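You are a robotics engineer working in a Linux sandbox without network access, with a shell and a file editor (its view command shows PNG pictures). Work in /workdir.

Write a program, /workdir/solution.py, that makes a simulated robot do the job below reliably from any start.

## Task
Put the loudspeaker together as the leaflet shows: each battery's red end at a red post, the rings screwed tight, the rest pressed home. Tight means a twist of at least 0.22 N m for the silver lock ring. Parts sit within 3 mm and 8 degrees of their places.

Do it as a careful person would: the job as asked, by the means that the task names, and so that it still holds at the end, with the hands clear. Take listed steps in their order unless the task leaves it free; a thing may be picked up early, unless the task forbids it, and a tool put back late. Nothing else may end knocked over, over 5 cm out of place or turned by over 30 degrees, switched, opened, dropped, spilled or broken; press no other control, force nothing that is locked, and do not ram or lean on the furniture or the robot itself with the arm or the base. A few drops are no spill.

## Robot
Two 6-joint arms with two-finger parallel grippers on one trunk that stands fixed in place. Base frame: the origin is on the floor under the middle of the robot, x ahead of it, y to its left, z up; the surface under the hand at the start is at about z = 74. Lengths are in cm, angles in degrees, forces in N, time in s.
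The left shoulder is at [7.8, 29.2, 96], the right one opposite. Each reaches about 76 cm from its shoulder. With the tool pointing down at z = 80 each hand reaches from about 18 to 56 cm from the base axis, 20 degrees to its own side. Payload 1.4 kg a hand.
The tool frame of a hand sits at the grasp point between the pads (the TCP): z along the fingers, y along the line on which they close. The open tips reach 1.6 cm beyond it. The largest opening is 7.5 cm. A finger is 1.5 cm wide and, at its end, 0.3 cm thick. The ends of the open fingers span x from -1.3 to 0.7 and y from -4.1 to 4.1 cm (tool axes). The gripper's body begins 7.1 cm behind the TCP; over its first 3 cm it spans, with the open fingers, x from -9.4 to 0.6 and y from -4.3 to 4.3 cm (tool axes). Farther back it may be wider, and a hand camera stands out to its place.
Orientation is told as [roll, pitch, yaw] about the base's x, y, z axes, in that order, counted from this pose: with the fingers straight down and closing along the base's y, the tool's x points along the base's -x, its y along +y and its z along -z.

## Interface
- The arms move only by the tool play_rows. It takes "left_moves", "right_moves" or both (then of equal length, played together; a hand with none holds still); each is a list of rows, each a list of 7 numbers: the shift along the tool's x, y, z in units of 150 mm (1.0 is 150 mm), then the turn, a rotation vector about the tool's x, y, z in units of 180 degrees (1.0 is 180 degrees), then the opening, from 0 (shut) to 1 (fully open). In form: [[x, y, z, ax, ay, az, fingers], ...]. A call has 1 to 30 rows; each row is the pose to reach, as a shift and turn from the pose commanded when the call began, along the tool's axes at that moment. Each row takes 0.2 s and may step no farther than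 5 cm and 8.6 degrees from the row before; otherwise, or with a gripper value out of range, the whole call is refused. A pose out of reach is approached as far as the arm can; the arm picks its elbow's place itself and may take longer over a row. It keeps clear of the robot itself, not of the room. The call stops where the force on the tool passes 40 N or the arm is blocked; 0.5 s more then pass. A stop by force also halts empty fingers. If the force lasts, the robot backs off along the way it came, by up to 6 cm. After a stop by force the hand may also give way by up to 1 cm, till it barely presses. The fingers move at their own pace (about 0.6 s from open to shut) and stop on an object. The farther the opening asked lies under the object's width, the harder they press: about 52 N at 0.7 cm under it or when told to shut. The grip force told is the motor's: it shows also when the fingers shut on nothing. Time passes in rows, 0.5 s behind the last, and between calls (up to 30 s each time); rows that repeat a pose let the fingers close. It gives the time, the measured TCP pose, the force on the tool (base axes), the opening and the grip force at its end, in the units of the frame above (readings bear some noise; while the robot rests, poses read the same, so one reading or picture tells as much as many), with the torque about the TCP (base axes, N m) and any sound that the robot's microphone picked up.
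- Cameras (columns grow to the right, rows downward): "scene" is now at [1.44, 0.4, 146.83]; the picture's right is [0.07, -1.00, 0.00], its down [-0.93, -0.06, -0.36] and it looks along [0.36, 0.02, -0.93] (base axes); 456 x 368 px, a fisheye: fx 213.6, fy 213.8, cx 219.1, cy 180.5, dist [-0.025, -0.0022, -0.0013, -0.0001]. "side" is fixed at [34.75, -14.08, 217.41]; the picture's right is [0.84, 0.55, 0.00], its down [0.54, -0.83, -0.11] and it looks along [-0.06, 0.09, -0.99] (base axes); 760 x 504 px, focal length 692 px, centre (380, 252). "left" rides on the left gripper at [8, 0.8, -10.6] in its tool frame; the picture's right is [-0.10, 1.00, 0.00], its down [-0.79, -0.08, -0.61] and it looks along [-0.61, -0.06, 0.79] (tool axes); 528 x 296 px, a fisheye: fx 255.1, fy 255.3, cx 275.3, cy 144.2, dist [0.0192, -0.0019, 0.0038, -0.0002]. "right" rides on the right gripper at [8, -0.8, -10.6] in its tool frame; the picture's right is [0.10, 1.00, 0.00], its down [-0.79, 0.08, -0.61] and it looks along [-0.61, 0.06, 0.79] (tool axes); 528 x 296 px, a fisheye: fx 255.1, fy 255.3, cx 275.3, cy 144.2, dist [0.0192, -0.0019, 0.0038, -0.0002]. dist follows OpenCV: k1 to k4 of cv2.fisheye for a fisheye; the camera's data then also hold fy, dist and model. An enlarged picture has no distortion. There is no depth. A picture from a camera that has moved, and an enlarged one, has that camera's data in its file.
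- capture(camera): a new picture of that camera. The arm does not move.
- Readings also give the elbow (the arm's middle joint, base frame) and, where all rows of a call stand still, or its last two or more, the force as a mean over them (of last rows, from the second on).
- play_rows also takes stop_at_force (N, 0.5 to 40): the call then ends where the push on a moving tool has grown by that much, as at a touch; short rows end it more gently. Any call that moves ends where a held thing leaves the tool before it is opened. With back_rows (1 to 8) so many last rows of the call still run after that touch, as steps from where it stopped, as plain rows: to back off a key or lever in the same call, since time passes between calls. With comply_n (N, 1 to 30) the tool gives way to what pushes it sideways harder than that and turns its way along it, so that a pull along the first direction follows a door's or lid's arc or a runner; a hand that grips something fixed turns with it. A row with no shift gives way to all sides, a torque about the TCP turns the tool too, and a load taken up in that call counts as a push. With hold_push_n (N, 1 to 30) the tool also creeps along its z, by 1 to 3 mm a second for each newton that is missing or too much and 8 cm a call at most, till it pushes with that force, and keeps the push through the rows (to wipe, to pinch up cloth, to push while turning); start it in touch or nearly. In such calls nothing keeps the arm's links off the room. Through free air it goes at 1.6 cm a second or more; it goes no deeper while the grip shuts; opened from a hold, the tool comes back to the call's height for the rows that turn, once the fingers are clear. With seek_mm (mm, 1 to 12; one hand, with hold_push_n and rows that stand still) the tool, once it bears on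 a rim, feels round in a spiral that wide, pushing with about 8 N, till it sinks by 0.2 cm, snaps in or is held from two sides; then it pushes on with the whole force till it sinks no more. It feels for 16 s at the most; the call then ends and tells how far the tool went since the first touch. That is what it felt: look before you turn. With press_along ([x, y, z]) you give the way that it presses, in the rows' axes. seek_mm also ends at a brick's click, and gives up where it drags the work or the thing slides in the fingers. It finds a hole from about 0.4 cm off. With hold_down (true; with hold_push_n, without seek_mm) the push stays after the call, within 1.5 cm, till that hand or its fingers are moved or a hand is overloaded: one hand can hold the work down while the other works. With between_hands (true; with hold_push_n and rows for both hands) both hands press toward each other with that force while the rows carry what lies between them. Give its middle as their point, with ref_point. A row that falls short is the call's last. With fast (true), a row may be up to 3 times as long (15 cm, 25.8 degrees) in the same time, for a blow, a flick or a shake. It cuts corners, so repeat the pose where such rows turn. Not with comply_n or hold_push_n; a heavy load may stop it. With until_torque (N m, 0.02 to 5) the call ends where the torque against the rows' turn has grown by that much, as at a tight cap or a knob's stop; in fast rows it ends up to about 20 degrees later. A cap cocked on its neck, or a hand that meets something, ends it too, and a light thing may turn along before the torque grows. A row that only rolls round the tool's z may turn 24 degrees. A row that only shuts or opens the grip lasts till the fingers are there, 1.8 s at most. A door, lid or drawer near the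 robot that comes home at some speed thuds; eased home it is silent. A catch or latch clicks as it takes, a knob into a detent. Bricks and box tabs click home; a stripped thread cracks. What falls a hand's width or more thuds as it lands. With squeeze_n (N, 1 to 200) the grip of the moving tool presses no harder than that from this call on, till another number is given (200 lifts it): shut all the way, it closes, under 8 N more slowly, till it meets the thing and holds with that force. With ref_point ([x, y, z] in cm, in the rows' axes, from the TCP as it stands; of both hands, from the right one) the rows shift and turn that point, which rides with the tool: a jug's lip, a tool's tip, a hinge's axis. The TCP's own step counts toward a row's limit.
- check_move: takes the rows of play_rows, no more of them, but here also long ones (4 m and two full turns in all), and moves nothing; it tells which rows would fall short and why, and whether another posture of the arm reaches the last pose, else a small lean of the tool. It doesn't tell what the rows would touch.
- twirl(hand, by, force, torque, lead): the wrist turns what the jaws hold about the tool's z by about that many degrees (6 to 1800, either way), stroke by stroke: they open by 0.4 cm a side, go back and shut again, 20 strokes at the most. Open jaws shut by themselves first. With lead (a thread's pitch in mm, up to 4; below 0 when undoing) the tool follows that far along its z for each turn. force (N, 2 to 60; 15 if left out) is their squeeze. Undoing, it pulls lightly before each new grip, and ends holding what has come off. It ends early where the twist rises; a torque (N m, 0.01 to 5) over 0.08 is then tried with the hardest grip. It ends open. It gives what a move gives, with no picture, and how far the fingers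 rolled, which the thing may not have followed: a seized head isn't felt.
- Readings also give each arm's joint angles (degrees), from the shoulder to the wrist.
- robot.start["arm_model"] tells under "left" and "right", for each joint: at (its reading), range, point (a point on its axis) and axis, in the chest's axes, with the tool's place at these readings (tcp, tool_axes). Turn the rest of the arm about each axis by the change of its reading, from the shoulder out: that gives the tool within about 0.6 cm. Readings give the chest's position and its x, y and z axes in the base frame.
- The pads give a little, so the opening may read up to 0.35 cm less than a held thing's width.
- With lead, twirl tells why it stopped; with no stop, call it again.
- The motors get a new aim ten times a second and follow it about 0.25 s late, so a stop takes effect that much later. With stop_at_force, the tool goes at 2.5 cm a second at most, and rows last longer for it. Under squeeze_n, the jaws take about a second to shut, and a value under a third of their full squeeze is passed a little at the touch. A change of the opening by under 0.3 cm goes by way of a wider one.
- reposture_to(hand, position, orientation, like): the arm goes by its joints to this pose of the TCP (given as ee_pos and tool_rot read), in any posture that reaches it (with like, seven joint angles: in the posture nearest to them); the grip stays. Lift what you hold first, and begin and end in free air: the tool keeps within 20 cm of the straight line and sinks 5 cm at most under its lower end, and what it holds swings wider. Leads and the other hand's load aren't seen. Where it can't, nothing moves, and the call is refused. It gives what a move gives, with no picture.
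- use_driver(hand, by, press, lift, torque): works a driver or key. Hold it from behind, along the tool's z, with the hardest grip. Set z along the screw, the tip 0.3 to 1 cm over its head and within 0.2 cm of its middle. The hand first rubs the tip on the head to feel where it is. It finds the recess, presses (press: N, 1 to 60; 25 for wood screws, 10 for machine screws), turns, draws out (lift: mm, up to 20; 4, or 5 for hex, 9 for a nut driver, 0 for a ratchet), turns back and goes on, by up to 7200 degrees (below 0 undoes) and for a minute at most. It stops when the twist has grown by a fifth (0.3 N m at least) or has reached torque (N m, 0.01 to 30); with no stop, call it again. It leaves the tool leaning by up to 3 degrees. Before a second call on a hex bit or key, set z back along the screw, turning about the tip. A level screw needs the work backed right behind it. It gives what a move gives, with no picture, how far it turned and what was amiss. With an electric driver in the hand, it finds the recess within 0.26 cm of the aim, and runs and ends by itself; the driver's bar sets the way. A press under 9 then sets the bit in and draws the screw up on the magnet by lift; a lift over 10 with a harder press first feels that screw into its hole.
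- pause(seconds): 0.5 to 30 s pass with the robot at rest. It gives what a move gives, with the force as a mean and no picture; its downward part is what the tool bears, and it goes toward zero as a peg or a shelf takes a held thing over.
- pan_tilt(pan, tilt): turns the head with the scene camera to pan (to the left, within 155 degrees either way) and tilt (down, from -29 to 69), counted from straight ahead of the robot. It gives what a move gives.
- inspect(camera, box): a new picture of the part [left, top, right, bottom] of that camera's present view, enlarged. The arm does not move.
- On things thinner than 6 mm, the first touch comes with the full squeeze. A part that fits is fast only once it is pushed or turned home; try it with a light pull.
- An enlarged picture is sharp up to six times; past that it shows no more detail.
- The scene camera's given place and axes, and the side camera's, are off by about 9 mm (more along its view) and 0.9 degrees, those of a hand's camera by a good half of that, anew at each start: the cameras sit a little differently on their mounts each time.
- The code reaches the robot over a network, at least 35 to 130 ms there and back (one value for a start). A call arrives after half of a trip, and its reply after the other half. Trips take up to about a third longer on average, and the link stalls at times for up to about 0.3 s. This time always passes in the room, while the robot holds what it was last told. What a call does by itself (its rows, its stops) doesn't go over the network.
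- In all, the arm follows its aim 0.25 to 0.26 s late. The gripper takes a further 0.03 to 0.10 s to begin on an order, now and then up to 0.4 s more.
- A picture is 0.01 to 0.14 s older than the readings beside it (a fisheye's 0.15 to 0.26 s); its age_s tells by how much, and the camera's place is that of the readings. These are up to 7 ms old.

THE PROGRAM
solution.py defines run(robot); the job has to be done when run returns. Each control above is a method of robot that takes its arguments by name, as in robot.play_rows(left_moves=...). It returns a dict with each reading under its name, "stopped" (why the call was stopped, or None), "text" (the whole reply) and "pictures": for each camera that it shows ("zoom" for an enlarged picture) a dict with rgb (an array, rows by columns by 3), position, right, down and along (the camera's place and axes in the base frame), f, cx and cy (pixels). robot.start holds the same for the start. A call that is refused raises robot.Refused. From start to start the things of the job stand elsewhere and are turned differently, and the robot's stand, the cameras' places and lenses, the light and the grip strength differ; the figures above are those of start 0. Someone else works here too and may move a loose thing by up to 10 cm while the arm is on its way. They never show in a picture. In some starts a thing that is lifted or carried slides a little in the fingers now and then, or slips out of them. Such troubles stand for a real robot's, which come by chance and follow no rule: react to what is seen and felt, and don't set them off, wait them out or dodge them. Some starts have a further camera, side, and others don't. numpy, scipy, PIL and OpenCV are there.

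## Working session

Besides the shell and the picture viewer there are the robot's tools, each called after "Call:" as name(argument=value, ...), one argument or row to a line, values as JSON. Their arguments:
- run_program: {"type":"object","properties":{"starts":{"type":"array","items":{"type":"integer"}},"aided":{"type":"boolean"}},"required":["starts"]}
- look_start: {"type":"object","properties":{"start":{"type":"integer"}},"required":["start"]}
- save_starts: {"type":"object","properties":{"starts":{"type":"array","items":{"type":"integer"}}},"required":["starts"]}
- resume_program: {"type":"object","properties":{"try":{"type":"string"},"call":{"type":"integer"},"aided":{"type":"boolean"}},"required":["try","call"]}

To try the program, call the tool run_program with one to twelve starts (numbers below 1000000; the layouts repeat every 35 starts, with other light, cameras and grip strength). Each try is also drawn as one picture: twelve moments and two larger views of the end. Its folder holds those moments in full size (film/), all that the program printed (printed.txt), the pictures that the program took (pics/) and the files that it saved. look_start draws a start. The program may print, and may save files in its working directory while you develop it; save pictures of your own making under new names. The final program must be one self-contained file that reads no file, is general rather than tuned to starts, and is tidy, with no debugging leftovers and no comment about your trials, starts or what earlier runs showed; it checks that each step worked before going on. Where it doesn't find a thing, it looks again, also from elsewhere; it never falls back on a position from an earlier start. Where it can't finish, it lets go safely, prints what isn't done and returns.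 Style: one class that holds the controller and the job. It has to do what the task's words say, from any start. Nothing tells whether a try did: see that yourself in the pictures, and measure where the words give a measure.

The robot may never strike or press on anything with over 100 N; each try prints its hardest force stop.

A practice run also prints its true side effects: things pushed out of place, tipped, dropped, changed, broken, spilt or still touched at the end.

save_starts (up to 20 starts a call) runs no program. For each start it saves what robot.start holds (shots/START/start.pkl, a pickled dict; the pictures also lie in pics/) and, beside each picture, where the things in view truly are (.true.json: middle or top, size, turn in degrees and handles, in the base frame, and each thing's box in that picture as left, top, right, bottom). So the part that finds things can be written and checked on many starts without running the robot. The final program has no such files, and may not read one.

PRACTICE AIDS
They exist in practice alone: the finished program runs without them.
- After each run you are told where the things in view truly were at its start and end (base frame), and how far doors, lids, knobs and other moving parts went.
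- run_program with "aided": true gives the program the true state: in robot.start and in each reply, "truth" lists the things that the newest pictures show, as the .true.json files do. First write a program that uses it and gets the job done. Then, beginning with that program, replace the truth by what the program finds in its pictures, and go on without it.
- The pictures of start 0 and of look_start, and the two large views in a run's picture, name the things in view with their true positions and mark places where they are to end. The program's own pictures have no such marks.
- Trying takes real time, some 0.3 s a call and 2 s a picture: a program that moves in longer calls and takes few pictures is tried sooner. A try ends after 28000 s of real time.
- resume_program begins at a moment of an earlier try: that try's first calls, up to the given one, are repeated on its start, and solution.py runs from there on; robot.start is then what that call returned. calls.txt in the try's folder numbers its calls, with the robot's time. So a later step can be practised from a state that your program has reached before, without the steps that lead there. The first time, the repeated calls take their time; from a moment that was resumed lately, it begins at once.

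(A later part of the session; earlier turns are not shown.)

```bash
cd /workdir && cat src/60_handling.py dev/x1.py dev/debug.py dev/cfg.py dev/off.py dev/t.py dev/vis.py mk.sh
```

```text
    # ------------------------------------------------------------ choosing grasps

    def stances(self, arm, kind, pose, chosen, spare, lifts=(0,)):
        """For some grasps of a part at a pose: the least cost, and the part's spun pose that has it."""
        grasps, spins = grasps_of(kind), PARTS[kind].spins
        poses = np.array([shift(0, 0, lift) @ pose @ spin for lift in lifts for spin in spins])
        costs = np.full((len(chosen), len(poses)), np.inf)
        downward = poses[:, 2, :3] @ grasps.tools[chosen, :3, 2].T < -0.5
        level = np.abs(poses[:, 2, :3] @ grasps.tools[chosen, :3, 1].T) < 0.6
        for width in np.unique(grasps.widths[chosen]):
            rows, columns = np.nonzero((downward & level).T & (grasps.widths[chosen] == width)[:, None])
            if len(rows):
                costs[rows, columns] = stance_cost(arm, self.maps, poses[columns] @ grasps.tools[chosen[rows]], width, spare)
        costs += np.repeat(np.array(lifts) * 2 + (np.array(lifts) > 0), len(spins))
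        return costs.min(1), poses[costs.argmin(1)]

    def direct_plan(self, arm, thing, seat):
        """The cheapest grasp with which an arm can both pick a part up and put it in its seat."""
        grasps, spec = grasps_of(thing.kind), PARTS[thing.kind]
        chosen = np.flatnonzero(((seat @ spec.spins)[:, 2, :3] @ grasps.tools[:, :3, 2].T).min(0) < -0.55)
        picking, picks = self.stances(arm, thing.kind, thing.pose, chosen, 1.2)
        able = np.isfinite(picking)
        if not able.any():
            return Record(cost=np.inf)
        chosen, picking, picks = chosen[able], picking[able], picks[able]
        placing, places = self.stances(arm, thing.kind, seat, chosen, 0.4, np.unique(np.linspace(0, spec.let_go, 4)))
        total = picking + 1.5 * placing + 1.5 * grasps.costs[chosen]
        best = total.argmin()
        return Record(cost=total[best], arm=arm, grasp=grasps.tools[chosen[best]], width=grasps.widths[chosen[best]],
                      pick=inverse(thing.pose) @ picks[best], place=places[best], seat=seat,
                      parts=(picking[best], placing[best], grasps.costs[chosen[best]]))

    # ------------------------------------------------------------ picking up

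    def pick(self, thing, plan):
        arm = plan.arm
        self.engage(arm)
        self.remap()
        arm.opening = min(plan.width + 2.0, 7.5)
        tool = thing.pose @ plan.pick @ plan.grasp
        self.travel(arm, self.raised(arm, tool, 5.0))
        if not self.fix_on_thing(arm, thing, thing.guesses):
            raise Setback(f'the {thing.kind} is not where it was')
        self.remap(without=thing)
        plan = self.direct_plan(arm, thing, plan.seat)
        if not np.isfinite(plan.cost):
            raise Setback(f'the {thing.kind} cannot be gripped as it lies')
        tool = thing.pose @ plan.pick @ plan.grasp
        arm.opening = min(plan.width + 1.2, 7.5)
        self.travel(arm, shift(3.0 * way_out(tool)) @ tool)
        self.settle(arm, shift(2.2 * way_out(tool)) @ tool, 0.15)
        if not self.fix_on_thing(arm, thing):
            raise Setback(f'the {thing.kind} is not where it was')
        tool = thing.pose @ plan.pick @ plan.grasp
        self.settle(arm, shift(1.2 * way_out(tool)) @ tool, 0.1)
        self.settle(arm, tool, 0.06, 2.0)
        thing.grip = inverse(true_tool(arm)) @ thing.pose @ plan.pick
        self.set_jaws(arm, plan.width - 0.8, steps=5, rest=3)
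        arm.held = thing
        thing.grip = shift(0, -(thing.grip @ plan.grasp)[1, 3], 0) @ thing.grip
        self.follow(arm, self.line(arm, shift(2.5 * way_out(tool)) @ tool, 4.0))
        return plan

    # ------------------------------------------------------------ putting in

    def observe(self, arm, seat):
        """Measures the held part and the kit in one picture."""
        thing, shape = arm.held, shape_of(arm.held.kind)
        point = (apply(seat, shape.middle) + apply(true_tool(arm) @ thing.grip, shape.middle)) / 2
        view = self.hand_view(arm, point, max(7.0, shape.radius + 1))
        if not self.fix_in_hand(arm, view):
            raise Setback(f'the {thing.kind} is not in the hand')
        if not self.fix_on_kit(arm, view, apply(seat, shape.middle)):
            raise Setback('the case is not recognised')
        return motion_between(shape.middle, seat, true_tool(arm) @ thing.grip)

    def insert(self, plan):
        arm, thing = plan.arm, plan.arm.held
        spec, seat = PARTS[thing.kind], placed(plan.place, plan.place[:3, 3] - Z * (plan.place[2, 3] - plan.seat[2, 3]))
        lift = plan.place[2, 3] - plan.seat[2, 3]

        def tool_at(height):
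            return shift(0, 0, height) @ seat @ inverse(thing.grip)

        self.travel(arm, self.raised(arm, tool_at(spec.entry), 2.5))
        self.observe(arm, seat)
        self.settle(arm, tool_at(spec.entry + 0.9), 0.1)
        for _ in range(4):
            off = self.observe(arm, seat)
            if length(off[:2]) < 0.05 and off[2] < spec.entry + 0.5 and np.degrees(length(off[3:])) < 1.5:
                break
            self.settle(arm, tool_at(spec.entry + 0.3), 0.04, 1.5)
        self.follow(arm, self.line(arm, tool_at(lift), 1.0), rest=2)
        off = self.observe(arm, seat)
        if not lift:
            for force in (6, 12, 20):
                self.follow(arm, [tool_at(0)] * 4, forces=list(np.linspace(force / 2, force, 4)), rest=2)
                off = self.observe(arm, seat)
            self.follow(arm, [true_tool(arm)] * 3, forces=[10, 4, 0])
        return seat

    def release(self, arm, width):
        thing = arm.held
        thing.pose, thing.grip, arm.held = true_tool(arm) @ thing.grip, None, None
        self.set_jaws(arm, width + 0.4, steps=3)
        tool = true_tool(arm)
        self.follow(arm, self.line(arm, shift(2.5 * way_out(tool)) @ tool, 3.0))
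def from_truth(t):
    kind = t['name'].split()[-1]; s = shape_of(kind); c = np.array(t['centre']); guesses = []
    if kind == 'battery':
        R = turn(Z, t['yaw']) @ turn(Y, 90); guesses = [R @ turn(Y, a) for a in (-15, 15)]
    elif kind in ('board', 'baffle'): R = turn(Z, t['yaw'] + 90)
    else:
        R = turn(Z, t['yaw'] + 90 * (kind == 'bumper'))
        if t['tilt']: guesses = [turn((np.cos(a), np.sin(a), 0), t['tilt']) @ R for a in np.radians(np.arange(0, 360, 20))]
    th = new_thing(kind, shift(c) @ R @ shift(-s.middle)); th.guesses = [shift(c) @ g @ shift(-s.middle) for g in guesses]
    th.spread = covariance(.3, (15, 15, 3) if guesses else (1, 1, 3)); return th
def setup(robot):
    job = Assembler(Spy(robot)); R = job.robot
    for arm in job.arms: job.park(arm)
    R.pan_tilt(pan=0, tilt=60); truth = R.capture(camera='scene')['truth']
    job.things = [from_truth(t) for t in truth]
    K = CASES[SEED(robot, truth)]
    job.case = new_thing('case', shift(*K, MAT), True); job.things.append(job.case)
    job.ground[:] = TABLE; a, b = cells_of(np.array([[K[0] - 22.5, K[1] - 30], [K[0] + 8, K[1] + 30]]))
    job.ground[a[0]:a[1], b[0]:b[1]] = MAT; job.ground[cells_of(np.array([K[0] + 16, 0]))[0]:, b[0] + 60:b[1] - 60] = 100
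    for t in job.things[:-1]:
        for seat in PARTS[t.kind].seats:
            if length(apply(job.case.pose @ seat, shape_of(t.kind).middle) - middle_of(t)) < .5: t.seated = True; t.pose = job.case.pose @ seat
    job.remap()
    for arm in job.arms:
        job.calibrate_mount(arm); side = SIDES[arm.name]; c = job.case.pose[:3, 3]
        for d, yaw, tilt in ((-9, 12), -30, 15), ((-6, 3), 10, 35), ((-7, 8), -70, 30):
            goal = shift(c + [d[0], d[1] * side, 12]) @ tool_attitude(yaw * side, tilt)
            job.travel(arm, job.raised(arm, goal, 0)); job.fix_on_kit(arm, job.hand_view(arm, c, 13), c)
        say(arm.errors); job.park(arm)
    return job
def SEED(robot, truth):
    b = [t['centre'] for t in truth if 'board' in t['name']][0]
    if b[2] < 77.5 or abs((b[0] + 17.8 - 2.2 + 2.5) % 5 - 2.5) > 1: CASES[0] = (round((b[0] - 2.2) / 5) * 5 + 2.2, round((b[1] - .2) / 5) * 5 + .2)
    else: CASES[0] = (round((b[0] + 17.8 - 2.2) / 5) * 5 + 2.2, round((b[1] - .2) / 5) * 5 + .2)
    return 0
CASES = {}
def run(robot):
    job = setup(robot)
    for kind in KINDS:
        for seat in PARTS[kind].seats:
            seat = job.case.pose @ seat
            if any(t.seated and t.kind == kind and length(t.pose[:3, 3] - seat[:3, 3]) < 1 for t in job.things): continue
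            options = []
            for t in job.things:
                if t.kind == kind and not t.seated:
                    job.remap(without=t); options += [(job.direct_plan(arm, t, seat), t) for arm in job.arms]
            plan, t = min(options, key=lambda o: o[0].cost); say('=====', kind, [round(float(o[0].cost), 1) for o in options])
            if not np.isfinite(plan.cost): return
            plan = job.pick(t, plan); say('plan', plan.arm.name, plan.width, np.array(plan.parts), attitude(plan.place @ plan.grasp), 'lift', plan.place[2, 3] - seat[2, 3], 'w', plan.arm.width, plan.arm.squeeze)
            place = job.insert(plan); job.release(plan.arm, plan.width)
            t.seated = True; t.pose = place; job.remap(); c = middle_of(t)
            job.fix_on_kit(plan.arm, job.hand_view(plan.arm, c, 7), c); say('after', truth_of(kind, c), c)
    say('cpu', time.process_time() - DBG.cpu, 'real', time.time() - DBG.t0)


# ======== development only
import time, pickle, os
np.set_printoptions(precision=2, suppress=True, linewidth=200)
DBG = Record(n=0, truth=[], t=0, t0=time.time(), calls=0, pics=[], cpu=time.process_time())
def say(*a): print(f'[{DBG.calls} {DBG.t:.0f}s]', *a, flush=True)
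class Spy:
    def __init__(s, robot):
        s.r = robot; s.Refused = robot.Refused; s.start = dict(robot.start)
        if 'left_ee_pos' not in s.start: s.start.update(robot.pause(seconds=.5))
        s.start['pictures'] = dict(s.start.get('pictures') or {})
        for c in ('left', 'right', 'scene'):
            if c not in s.start['pictures']: s.start['pictures'].update(robot.capture(camera=c)['pictures'])
    def __getattr__(s, name):
        def call(**k):
            r = getattr(s.r, name)(**k); DBG.calls += 1; DBG.t = r.get('t', DBG.t); DBG.last = r
            if r.get('truth'): DBG.truth = r['truth']
            if name == 'inspect': DBG.pic = r['pictures']['zoom']
            for line in r['text'].split('\n'):
                if any(w in line for w in ('sound', 'heard', 'click', 'thud', 'crack', 'out of reach', 'stopped in', 'microphone')): say('  !!', line[:250])
            return r
        return call
def overlay(view, edges_at, pose, tag):
    im = (255 * (view.image[..., ::-1].clip(0, 255) / 255) ** .7).astype(np.uint8).copy()
    im[view.usable < .5] //= 2
    e = moved_edges(edges_at, pose, view.pose[:3, 3]); keep, px, n, w = project_edges(view, e)
    for u in px[::2]: cv2.circle(im, (int(u[0] * 16), int(u[1] * 16)), 8, (0, 0, 255), -1, cv2.LINE_AA, 4)
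    cv2.putText(im, tag, (3, 14), 0, .5, (0, 255, 255)); return im
_fit = fit_pose; FITS = []
def fit_pose(view, edges_at, *a, **k):
    r = _fit(view, edges_at, *a, **k); FITS.append((r, view, edges_at)); return r
def watch(name, text):
    old = getattr(Assembler, name)
    def new(self, *a, **k):
        FITS.clear(); before = text(self, None, *a, **k)
        out = old(self, *a, **k); line = text(self, (before, out), *a, **k)
        if FITS:
            r, view, edges_at = max(FITS, key=lambda f: f[0].support); DBG.n += 1
            line = f'#{DBG.n} sup {r.support:.2f}/{r.seen:.0f}/{len(FITS)} ' + line
            cv2.imwrite(f'f{DBG.n:03d}.jpg', overlay(view, edges_at, r.pose, f'{DBG.n} c{DBG.calls} {name} {r.support:.2f}')); FITS.clear()
        if line: say(name, line)
        return out
    setattr(Assembler, name, new)
def deg(six): return np.r_[six[:3], np.degrees(six[3:])]
def truth_of(kind, near):
    c = [t for t in DBG.truth if kind in t['name']]
    return min(c, key=lambda t: length(np.array(t['centre']) - near)) if c else None
watch('calibrate_mount', lambda s, o, arm: arm.mount if o is None else f'{arm.name} {arm.mount[:3, 3]}')
watch('fix_on_kit', lambda s, o, arm, *a: true_tool(arm) if o is None else f'{arm.name} jump {deg(motion_between((0, 0, 1.5), o[0], true_tool(arm)))}')
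watch('fix_in_hand', lambda s, o, arm, *a: arm.held.grip if o is None else f'{arm.held.kind} w {arm.width} F {arm.squeeze} change {deg(motion_between(shape_of(arm.held.kind).middle, o[0], arm.held.grip))}')
watch('fix_on_thing', lambda s, o, arm, t, *a: inverse(true_tool(arm)) @ t.pose if o is None else
      f'{t.kind} rel change {deg(motion_between(shape_of(t.kind).middle, o[0], inverse(true_tool(arm)) @ t.pose))} at {middle_of(t)} tilt {angle(t.pose[:3, 2], Z):.0f}')
def _obs(s, o, arm, seat):
    if o is None: return
    c = apply(seat, shape_of(arm.held.kind).middle); t = truth_of(arm.held.kind, c)
    return f'OFF {deg(o[1])} ' + (f"truth {np.array(t['centre']) - c} tilt {t['tilt']} yaw {t['yaw']}" if t else '') + f" Fread {DBG.force.get(arm.name + '_ft_force')}"
watch('observe', _obs)
_note = Assembler.note
def note(self, reply): DBG.force = reply; return _note(self, reply)
Assembler.note = note
watch('settle', lambda s, o, arm, goal, *a, **k: DBG.calls if o is None else f'{DBG.calls - o[0]} calls err {deg(motion_between((0, 0, 1.5), goal, true_tool(arm)))}' + (f' lead {arm.lead[0]} {arm.lead[1]}' if VERBOSE else ''))
VERBOSE = True
def attitude(T): return f'lean {np.degrees(np.arcsin(-T[2, 0])):.0f} roll {np.degrees(np.arcsin(T[2, 1])):.0f} yaw {heading(T[:3, 1]) - 90:.0f}'
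KINDS=['battery','board','baffle','woofer']
import pickle,json,time,sys,glob
for f in sorted(glob.glob('/workdir/src/[1-8]*.py')):
    pass
exec(compile(''.join(open(f).read() for f in sorted(glob.glob('/workdir/src/*.py'))),'solution.py','exec'))
np.set_printoptions(precision=2,suppress=True,linewidth=170)
sys.path.insert(0,'/workdir')
from tile import tile
exec(open('/workdir/dev/x1.py').read().split('def setup')[0])
def attitude(T): return f'lean {np.degrees(np.arcsin(-T[2, 0])):.0f} roll {np.degrees(np.arcsin(T[2, 1])):.0f} yaw {wrap(heading(T[:3, 1]) - 90):.0f}'
def truths(s):
    th={}
    for f in glob.glob(f'/workdir/shots/{s}/pics/*.true.json'):
        for t in json.load(open(f))['things']: th[(t['name'],tuple(t['centre']))]=t
    return list(th.values())
def offline(s):
    job=Assembler(Record(start=pickle.load(open(f'/workdir/shots/{s}/start.pkl','rb')))); T=truths(s)
    job.things=[from_truth(t) for t in T]; b=[t['centre'] for t in T if 'board' in t['name']][0]; K=(b[0]+17.8,b[1])
    job.case=new_thing('case',shift(*K,MAT),True); job.things.append(job.case)
    job.ground[:] = TABLE; a, b = cells_of(np.array([[K[0] - 22.5, K[1] - 30], [K[0] + 8, K[1] + 30]]))
    job.ground[a[0]:a[1], b[0]:b[1]] = MAT; job.ground[cells_of(np.array([K[0] + 16, 0]))[0]:, b[0] + 60:b[1] - 60] = 100
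    return job
exec(open('dev/off.py').read())
for s in eval(sys.argv[1]):
  job=offline(s); print('start',s,job.case.pose[:2,3])
  for t in job.things:
      if t.guesses if t.kind!='case' else 0: t.pose=shift(middle_of(t))@(turn(Z,0) if t.kind!='battery' else placed(t.pose,(0,0,0)))@shift(-shape_of(t.kind).middle)
  for kind in PARTS:
    for seat in PARTS[kind].seats:
        seat=job.case.pose@seat; options=[]; t0=time.time()
        for t in job.things:
            if t.kind==kind and not t.seated:
                job.remap(without=t); options+=[(job.direct_plan(arm,t,seat),t) for arm in job.arms]
        p,t=min(options,key=lambda o:o[0].cost)
        if np.isfinite(p.cost): print(kind,[round(float(o[0].cost),1) for o in options],p.arm.name,p.width,np.array(p.parts),attitude(p.place@p.grasp),'lift %.2f'%(p.place[2,3]-seat[2,3]),'tip',apply(p.grasp,[0,0,1.6]),round(time.time()-t0,1))
        else: print(kind,'none')
        t.seated=True; t.pose=seat
import pickle,json,time,sys,glob
for f in sorted(glob.glob('/workdir/src/[1-4]*.py')): exec(compile(open(f).read(),f,'exec'))
np.set_printoptions(precision=2,suppress=True,linewidth=170)
sys.path.insert(0,'/workdir')
from tile import tile
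def pic_view(p):
    T=np.eye(4); T[:3,:3]=Rotation.from_matrix(np.array([p['right'],p['down'],p['along']]).T).as_matrix(); T[:3,3]=p['position']
    return make_view(p['rgb'],p['f'],(p['cx']-.5,p['cy']-.5),T)
def file_view(f):
    p=json.load(open(f+'.json')); p['rgb']=cv2.imread(f+'.png')[...,::-1]; return pic_view(p)
def draw(view,items,s=1.5,gamma=.7,text=''):
    im=cv2.resize((255*(view.image[...,::-1].clip(0,255)/255)**gamma).astype(np.uint8),None,fx=s,fy=s,interpolation=cv2.INTER_CUBIC)
    for k,(edges_at,pose) in enumerate(items):
        e=moved_edges(edges_at,pose,view.pose[:3,3]); keep,px,n,w=project_edges(view,e)
        for u in (px+.5)*s-.5: cv2.circle(im,(int(u[0]*16),int(u[1]*16)),8,[(0,0,255),(0,255,0),(255,0,255),(0,255,255)][k%4],-1,cv2.LINE_AA,4)
    cv2.putText(im,text,(3,14),0,.5,(0,255,255))
    return im
def E(shape): return lambda eye: visible_edges([(shape,np.eye(4))],eye)
R0=np.diag([-1.,1,-1])
def tool_pose(r,h):
    T=np.eye(4);T[:3,:3]=Rotation.from_euler('xyz',r[h+'_tool_rot'],degrees=True).as_matrix()@R0;T[:3,3]=r[h+'_ee_pos'];return T
def mount_of(l):
    h=l['cam']; v=pic_view(l['pic']); v.pose=inverse(tool_pose(l['r'],h))@v.pose; w=l['r'][h+'_width']; ea=lambda e:finger_edges(w)
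    p=search_pose(v,ea,[shift(unit(v.pose[:3,3])*d) for d in(-1.5,-1,-.5,0,.5,1,1.5)],(0,0,0),4,1.5,.05)[0]
    r=fit_pose(v,ea,p,covariance(.6,.5),.2,prior=np.eye(4))
    return inverse(r.pose)@v.pose, r, v.pose
#!/bin/sh
# mk.sh [dev files...] : builds solution.py from src plus dev files
cd /workdir && cat src/*.py "$@" > solution.py && python3 -m py_compile solution.py
```

```bash
cd /workdir && ./mk.sh dev/debug.py dev/x1.py dev/cfg.py && echo ok
```

```text
ok
```

Call:
run_program(
  starts=[7,11],
  aided=true,
)

```text
start 7: the program crashed; ended at 172 s after 82 calls; force stops 0; side effects: sp case is still touched; picture: runs/010_start7/film.png
truly, at the start (base frame, cm): blue circuit board middle [24.4, 0.2, 77.9], turned -90.0 degrees; woofer middle [28.8, 35.1, 75.3], turned -29.0 degrees; woofer middle [53.1, -14.6, 75.7], turned 68.0 degrees; purple battery middle [24.5, 13.8, 76.0], turned 151.0 degrees; purple battery middle [24.4, -8.3, 76.0], turned -90.0 degrees; teal baffle middle [32.7, 0.2, 76.1], turned -90.0 degrees; silver lock ring middle [35.7, 26.2, 76.0], turned -90.0 degrees; round grille middle [19.9, 24.0, 75.3], turned -120.0 degrees; copper tweeter middle [27.9, 22.9, 76.0], turned 6.0 degrees; orange bumper middle [49.2, -7.2, 76.7], turned 36.0 degrees; silver lock ring middle [33.0, -28.0, 76.0], turned -123.0 degrees; round grille middle [19.8, -20.4, 75.3], turned 135.0 degrees; copper tweeter middle [28.1, -14.4, 76.0], turned 38.0 degrees; orange bumper middle [23.1, -28.3, 76.7], turned 110.0 degrees; white bass tube middle [41.9, 20.0, 76.2], turned -45.0 degrees; yellow knob middle [37.1, -14.7, 75.8], turned -162.0 degrees
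truly, at the end (base frame, cm): blue circuit board middle [24.4, 0.2, 77.9], turned -90.0 degrees; woofer middle [28.8, 35.1, 75.3], turned -29.0 degrees; woofer middle [53.1, -14.6, 75.7], turned 68.0 degrees; purple battery middle [24.5, 13.8, 76.0], turned 151.0 degrees; purple battery middle [23.1, 41.8, 95.7], turned 31.0 degrees; teal baffle middle [32.7, 0.2, 76.1], turned -90.0 degrees; silver lock ring middle [35.7, 26.2, 76.0], turned -90.0 degrees; round grille middle [19.9, 24.0, 75.3], turned -120.0 degrees; copper tweeter middle [27.9, 22.9, 76.0], turned 6.0 degrees; orange bumper middle [51.8, -6.8, 74.8], turned 180.0 degrees; silver lock ring middle [33.0, -28.0, 76.0], turned -123.0 degrees; round grille middle [19.8, -20.4, 75.3], turned 135.0 degrees; copper tweeter middle [28.1, -14.4, 76.0], turned 38.0 degrees; orange bumper middle [23.1, -28.3, 76.7], turned 110.0 degrees; white bass tube middle [41.9, 20.0, 76.2], turned -45.0 degrees; yellow knob middle [37.1, -14.7, 75.8], turned -162.0 degrees
ix_in_hand #19 sup 0.69/19/1 battery w 1.72 F 54.4 change [ 0.02 -0.   -0.03  0.08  0.1   0.07]
[63 133s] fix_on_kit #20 sup 0.74/168/1 left jump [ 0.02 -0.24  0.23 -0.33 -0.39 -0.13]
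[63 133s] observe OFF [ 0.02 -0.95  2.18 -1.37 -0.35 -0.95] truth [ 0.1  -1.32  2.1 ] tilt 6 yaw -90.0 Fread [-2.0, 2.0, -2.3]
[67 139s] settle 4 calls err [-0.09  0.33 -0.25  0.61  0.31 -0.08] lead [-0.17 -0.84 -0.85 -1.23 -1.13 -0.48] [0.3  1.08 1.17 0.56 0.88 0.53]
[69 142s] fix_in_hand #21 sup 0.64/19/4 battery w 1.72 F 54.3 change [-0.   -0.   -0.    0.07 -0.07 -0.02]
[69 142s] fix_on_kit #22 sup 0.81/139/1 left jump [-0.15  0.26 -0.08  0.48  0.29  0.09]
[69 142s] observe OFF [-0.08  0.35  0.69  0.51  0.2  -0.07] truth [-0.1  -0.02  0.6 ] tilt 4 yaw -90.0 Fread [0.5, 0.8, 5.9]
[72 146s] fix_on_kit #23 sup 0.42/209/4 left jump [0. 0. 0. 0. 0. 0.]
[72 146s] after {'name': 'purple battery', 'centre': [41.6, 7.1, 78.3], 'size': [6.5, 1.8, 1.8], 'yaw': -89.0, 'tilt': 2, 'foot_top_z': [77.3, 79.3]} [42.2   6.82 76.4 ]
[72 146s] ===== battery [inf, 6.3]
[76 163s] fix_on_thing #24 sup 0.77/31/4 battery rel change [-0.27 -0.    0.02 -6.38 -0.65  0.91] at [24.64 13.7  75.99] tilt 91
[79 169s] settle 2 calls err [-0.05  0.05 -0.    0.14  0.2   0.15] lead [-0.2  -1.45 -0.75 -0.9  -0.84 -0.35] [0.46 1.15 1.28 0.5  0.38 0.35]
[80 169s] fix_on_thing #25 sup 0.76/31/3 battery rel change [ 0.29  0.04 -0.12  0.58 -0.08 -0.2 ] at [24.6  13.72 76.01] tilt 91
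[82 172s]   !! right hand out of reach, approached as far as the arm can: row 1 (row 1: the arm would meet the robot's body; short by 2.2 cm and 4.0 degrees)
Traceback (most recent call last):
  File "solution.py", line 1324, in run
    plan = job.pick(t, plan); say('plan', plan.arm.name, plan.width, np.array(plan.parts), attitude(plan.place @ plan.grasp), 'lift', plan.place[2, 3] - seat[2, 3], 'w', plan.arm.width, plan.arm.squeeze)
  File "solution.py", line 1159, in pick
    self.settle(arm, shift(1.2 * way_out(tool)) @ tool, 0.1)
    ~~~~~~~~~~~^^^^^^^^^^^^^^^^^^^^^^^^^^^^^^^^^^^^^^^^^^^^^
  File "solution.py", line 1248, in new
    out = old(self, *a, **k); line = text(self, (before, out), *a, **k)
  File "solution.py", line 950, in settle
    raise Setback('the arm was stopped')
<run_path>.Setback: the arm was stopped

start 11: the program ran to its end; ended at 574 s after 303 calls; force stops 2, the hardest at 40 N; side effects: none; picture: runs/010_start11/film.png
truly, at the start (base frame, cm): blue circuit board middle [39.4, 0.2, 77.9], turned -90.0 degrees; woofer middle [32.5, 8.1, 75.3], turned -19.0 degrees; woofer middle [37.8, -26.5, 76.4], turned -109.0 degrees; purple battery middle [48.3, 15.3, 76.0], turned -95.0 degrees; purple battery middle [39.4, -8.3, 76.0], turned -90.0 degrees; teal baffle middle [47.7, 0.2, 76.1], turned -90.0 degrees; silver lock ring middle [55.3, 24.8, 76.0], turned 139.0 degrees; round grille middle [65.4, 5.8, 75.4], turned 147.0 degrees; copper tweeter middle [40.4, 16.5, 76.0], turned -162.0 degrees; orange bumper middle [47.7, 33.2, 75.6], turned 71.0 degrees; silver lock ring middle [64.6, -21.6, 76.0], turned -82.0 degrees; round grille middle [32.1, -15.2, 74.5], turned -2.0 degrees; copper tweeter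 middle [48.6, -33.3, 74.9], turned 24.0 degrees; orange bumper middle [64.6, -7.0, 76.7], turned 156.0 degrees; white bass tube middle [38.2, 28.3, 76.2], turned 93.0 degrees; yellow knob middle [54.3, -28.2, 75.8], turned 140.0 degrees
truly, at the end (base frame, cm): blue circuit board middle [57.2, 0.2, 77.9], turned -91.0 degrees; woofer middle [58.8, 6.9, 78.6], turned -32.0 degrees; woofer middle [58.7, -7.7, 78.5], turned -167.0 degrees; purple battery middle [57.2, 6.8, 76.9], turned -85.0 degrees; purple battery middle [57.2, -6.4, 77.1], turned -90.0 degrees; teal baffle middle [50.3, -2.4, 76.1], turned -92.0 degrees; silver lock ring middle [55.3, 24.8, 76.0], turned 139.0 degrees; round grille middle [65.5, 5.8, 75.3], turned 147.0 degrees; copper tweeter middle [40.4, 16.5, 76.0], turned -162.0 degrees; orange bumper middle [47.7, 33.2, 75.6], turned 71.0 degrees; silver lock ring middle [64.6, -21.6, 76.0], turned -82.0 degrees; round grille middle [32.1, -15.2, 74.5], turned -2.0 degrees; copper tweeter middle [48.6, -33.3, 74.9], turned 24.0 degrees; orange bumper middle [64.6, -7.0, 76.7], turned 156.0 degrees; white bass tube middle [38.2, 28.3, 76.2], turned 93.0 degrees; yellow knob middle [54.3, -28.2, 75.8], turned 140.0 degrees
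s] fix_in_hand #94 sup 0.74/63/1 woofer w 4.61 F 51.6 change [-0.01  0.    0.01 -0.19  0.   -0.45]
[279 531s] fix_on_kit #95 sup 0.59/256/4 right jump [ 0.01 -0.24  0.16  0.6   0.96 -0.21]
[279 531s] observe OFF [-0.13 -0.31  1.9   0.47  1.25 -0.13] truth [ 0.   -0.2   1.77] tilt 0 yaw -166.0 Fread [4.1, 1.4, -3.3]
[283 540s] settle 4 calls err [ 0.03 -0.03 -0.02 -0.09 -0.02 -0.06] lead [-0.14 -2.15 -0.37 -0.69 -0.77 -0.43] [0.46 0.26 0.33 0.23 0.4  0.6 ]
[284 540s] fix_in_hand #96 sup 0.75/63/1 woofer w 4.61 F 52.3 change [ 0.   -0.    0.   -0.2   0.04 -0.47]
[284 540s] fix_on_kit #97 sup 0.60/249/4 right jump [-0.06 -0.04 -0.02  0.05 -0.01 -0.12]
[284 540s] observe OFF [-0.03 -0.07  1.26 -0.06 -0.03  0.33] truth [ 0.1  -0.    1.07] tilt 1 yaw -166.0 Fread [2.6, 0.4, -3.3]
[288 548s] settle 4 calls err [ 0.21  0.13 -0.05  0.3  -0.38  0.01] lead [-0.12 -2.15 -0.81 -0.48 -0.62 -0.43] [0.29 0.65 0.45 0.41 0.3  0.6 ]
[289 548s] fix_in_hand #98 sup 0.75/63/1 woofer w 4.61 F 51.8 change [ 0.    0.   -0.   -0.16  0.02 -0.24]
[289 548s] fix_on_kit #99 sup 0.60/247/4 right jump [-0.09  0.01 -0.15  0.23  0.19  0.14]
[289 548s] observe OFF [ 0.13  0.15  1.1   0.58 -0.18  0.44] truth [0.2  0.3  0.97] tilt 1 yaw -166.0 Fread [11.0, 5.3, -1.6]
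[293 557s] settle 4 calls err [-0.06 -0.11 -0.11 -0.27  0.12 -0.26] lead [-0.13 -2.15 -1.25 -0.58 -1.06 -0.35] [0.45 0.65 0.33 0.63 0.3  0.6 ]
[294 557s] fix_in_hand #100 sup 0.74/63/1 woofer w 4.61 F 51.9 change [-0.01 -0.    0.01 -0.08  0.01 -0.17]
[294 557s] fix_on_kit #101 sup 0.55/253/4 right jump [ 0.06  0.06  0.32  0.51  0.22 -0.07]
[294 557s] observe OFF [ 0.   -0.04  1.51  0.24  0.34 -0.14] truth [ 0.1  -0.    1.17] tilt 1 yaw -167.0 Fread [12.3, 5.1, -0.9]
[298 565s] settle 4 calls err [-0.25 -0.07 -0.28 -0.15  0.51 -0.09] lead [-0.21 -2.09 -0.78 -0.63 -0.99 -0.35] [0.44 0.66 0.1  0.52 0.46 0.6 ]
[300 567s] fix_in_hand #102 sup 0.76/63/1 woofer w 4.61 F 51.6 change [ 0.01  0.   -0.01  0.03 -0.03  0.08]
[300 567s] fix_on_kit #103 sup 0.58/236/4 right jump [-0.07  0.04  0.   -0.09 -0.09  0.14]
[300 567s] observe OFF [-0.07  0.08  0.88 -0.03 -0.08 -0.14] truth [0.1  0.2  0.67] tilt 1 yaw -167.0 Fread [-6.0, -1.7, 1.6]
[303 574s] fix_on_kit #104 sup 0.54/261/4 right jump [ 0.08 -0.03  0.01 -0.   -0.15 -0.01]
[303 574s] after {'name': 'woofer', 'centre': [58.7, -7.7, 78.5], 'size': [4.7, 4.7, 2.6], 'yaw': -167.0, 'tilt': 29, 'foot_top_z': [75.8, 81.3]} [57.2  -6.9  78.83]
[303 574s] cpu 124.825536639 real 1133.1243033409119
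```

```bash
cd /workdir && sed 's/ lead .*//' runs/010_start7/printed.txt | cut -c1-200 | head -60
```

```text
[6 13s] calibrate_mount #1 sup 0.98/28/3 left [  8.16   0.54 -10.99]
[8 19s] fix_on_kit #2 sup 0.87/225/4 left jump [ 0.04  2.25 -0.85  3.86  7.32  1.62]
[10 24s] fix_on_kit #3 sup 0.86/365/4 left jump [-0.37  0.41 -0.23  0.31  0.45 -0.51]
[13 33s] fix_on_kit #4 sup 0.81/363/4 left jump [-0.12  0.04  0.09 -0.32  0.12 -0.45]
[13 33s] [ 0.85  1.74  0.41  5.7  -0.87  0.6   0.    0.14  0.03  1.   -0.13  0.06  0.22  0.24  0.15  0.17  0.26  0.27  2.81  0.36  0.2  -0.04  0.06  0.04 -0.    0.   -0.  ]
[17 42s] calibrate_mount #5 sup 0.96/28/3 right [  8.03  -0.74 -11.07]
[19 48s] fix_on_kit #6 sup 0.84/278/4 right jump [-0.27  0.03 -0.13  0.91 -0.19 -2.59]
[21 53s] fix_on_kit #7 sup 0.85/363/4 right jump [ 0.04  0.05 -0.02  0.15 -0.24 -0.03]
[24 61s] fix_on_kit #8 sup 0.83/364/4 right jump [-0.05 -0.09  0.26  0.01 -0.13  0.44]
[24 61s] [-0.12  0.04  0.17 -0.98  0.05 -2.4   0.    0.06  0.01  0.03 -0.14 -0.11  0.21  0.14  0.14  0.3   0.3   0.25 -0.43 -0.27  0.03 -0.05 -0.07  0.12 -0.   -0.    0.  ]
[26 68s] ===== battery [13.6, 7.1, 6.4, 7.1]
[29 78s] fix_on_thing #9 sup 0.77/31/4 battery rel change [ 0.23  0.07 -0.25  1.97  5.07 -0.78] at [24.44 -8.14 76.11] tilt 95
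[34 86s] settle 4 calls err [ 0.03 -0.05  0.18 -0.31  0.02 -0.19]
[35 86s] fix_on_thing #10 sup 0.75/31/3 battery rel change [-0.19 -0.25  0.1  -0.27  0.11  0.97] at [24.42 -8.16 76.11] tilt 95
[37 89s] settle 2 calls err [-0.06  0.03 -0.07 -0.05  0.06  0.03]
[39 92s] settle 2 calls err [-0.06 -0.01 -0.02 -0.03  0.07 -0.04]
[41 96s] plan left 1.8 [0.22 2.75 1.18] lean 12 roll -0 yaw -90 lift 0.4000000000000057 w 1.72 54.2
[43 100s] fix_in_hand #11 sup 0.67/20/4 battery w 1.72 F 54.3 change [ -0.36   0.1   -0.79  -0.36 -18.28  -1.83]
[43 100s] fix_on_kit #12 sup 0.81/170/1 left jump [0.02 0.24 0.32 0.31 0.17 0.12]
[43 100s] observe OFF [  0.1    0.22   5.08 -17.87   0.49   2.31] truth [ 0.   -0.12  4.2 ] tilt 6 yaw -89.0 Fread [-0.4, -0.2, 2.3]
[47 107s] settle 4 calls err [-0.12  0.52 -0.42  0.99  0.55  0.23]
[48 107s] fix_in_hand #13 sup 0.68/19/4 battery w 1.72 F 54.4 change [ 0.23 -0.1   0.73  0.05 14.2   2.04]
[48 107s] fix_on_kit #14 sup 0.84/129/4 left jump [ 0.27 -0.32  0.65 -0.07 -0.57  0.03]
[48 107s] observe OFF [ 0.06  0.52  1.82 15.11 -0.15 -1.84] truth [-0.1   0.58  1.3 ] tilt 14 yaw -92.0 Fread [0.0, -1.1, 5.6]
[52 118s] settle 4 calls err [ 0.04  0.59  0.34  1.9  -0.22  0.09]
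[53 118s] fix_in_hand #15 sup 0.69/19/4 battery w 1.72 F 54.5 change [-0.08 -0.01  0.05  0.27  2.21  0.21]
[53 118s] fix_on_kit #16 sup 0.83/147/1 left jump [-0.06  0.41  0.14  0.72  0.22  0.06]
[53 118s] observe OFF [-0.03  0.91  2.11  4.82  0.25 -0.11] truth [0.   0.58 1.9 ] tilt 2 yaw -90.0 Fread [4.9, -1.7, 11.3]
[57 127s] settle 4 calls err [-0.17  0.08 -0.15  0.94  0.06 -0.22]
[58 127s] fix_in_hand #17 sup 0.69/19/1 battery w 1.72 F 54.8 change [-0.03  0.    0.03 -0.   -0.17 -0.07]
[58 127s] fix_on_kit #18 sup 0.78/162/1 left jump [ 0.18 -0.12 -0.1  -0.48  0.05 -0.12]
[58 127s] observe OFF [ 0.01 -0.08  1.42  0.3   0.13 -0.27] truth [ 0.   -0.32  1.4 ] tilt 4 yaw -90.0 Fread [0.7, 1.8, 8.2]
[62 133s] settle 4 calls err [ 0.01 -0.74  0.21 -1.14 -0.02 -0.73]
[63 133s] fix_in_hand #19 sup 0.69/19/1 battery w 1.72 F 54.4 change [ 0.02 -0.   -0.03  0.08  0.1   0.07]
[63 133s] fix_on_kit #20 sup 0.74/168/1 left jump [ 0.02 -0.24  0.23 -0.33 -0.39 -0.13]
[63 133s] observe OFF [ 0.02 -0.95  2.18 -1.37 -0.35 -0.95] truth [ 0.1  -1.32  2.1 ] tilt 6 yaw -90.0 Fread [-2.0, 2.0, -2.3]
[67 139s] settle 4 calls err [-0.09  0.33 -0.25  0.61  0.31 -0.08]
[69 142s] fix_in_hand #21 sup 0.64/19/4 battery w 1.72 F 54.3 change [-0.   -0.   -0.    0.07 -0.07 -0.02]
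[69 142s] fix_on_kit #22 sup 0.81/139/1 left jump [-0.15  0.26 -0.08  0.48  0.29  0.09]
[69 142s] observe OFF [-0.08  0.35  0.69  0.51  0.2  -0.07] truth [-0.1  -0.02  0.6 ] tilt 4 yaw -90.0 Fread [0.5, 0.8, 5.9]
[72 146s] fix_on_kit #23 sup 0.42/209/4 left jump [0. 0. 0. 0. 0. 0.]
[72 146s] after {'name': 'purple battery', 'centre': [41.6, 7.1, 78.3], 'size': [6.5, 1.8, 1.8], 'yaw': -89.0, 'tilt': 2, 'foot_top_z': [77.3, 79.3]} [42.2   6.82 76.4 ]
[72 146s] ===== battery [inf, 6.3]
[76 163s] fix_on_thing #24 sup 0.77/31/4 battery rel change [-0.27 -0.    0.02 -6.38 -0.65  0.91] at [24.64 13.7  75.99] tilt 91
[79 169s] settle 2 calls err [-0.05  0.05 -0.    0.14  0.2   0.15]
[80 169s] fix_on_thing #25 sup 0.76/31/3 battery rel change [ 0.29  0.04 -0.12  0.58 -0.08 -0.2 ] at [24.6  13.72 76.01] tilt 91
[82 172s]   !! right hand out of reach, approached as far as the arm can: row 1 (row 1: the arm would meet the robot's body; short by 2.2 cm and 4.0 degrees)
Traceback (most recent call last):
  File "solution.py", line 1324, in run
    plan = job.pick(t, plan); say('plan', plan.arm.name, plan.width, np.array(plan.parts), attitude(plan.place @ plan.grasp), 'lift', plan.place[2, 3] - seat[2, 3], 'w', plan.arm.width, plan.arm.squee
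  File "solution.py", line 1159, in pick
    self.settle(arm, shift(1.2 * way_out(tool)) @ tool, 0.1)
    ~~~~~~~~~~~^^^^^^^^^^^^^^^^^^^^^^^^^^^^^^^^^^^^^^^^^^^^^
  File "solution.py", line 1248, in new
    out = old(self, *a, **k); line = text(self, (before, out), *a, **k)
  File "solution.py", line 950, in settle
```

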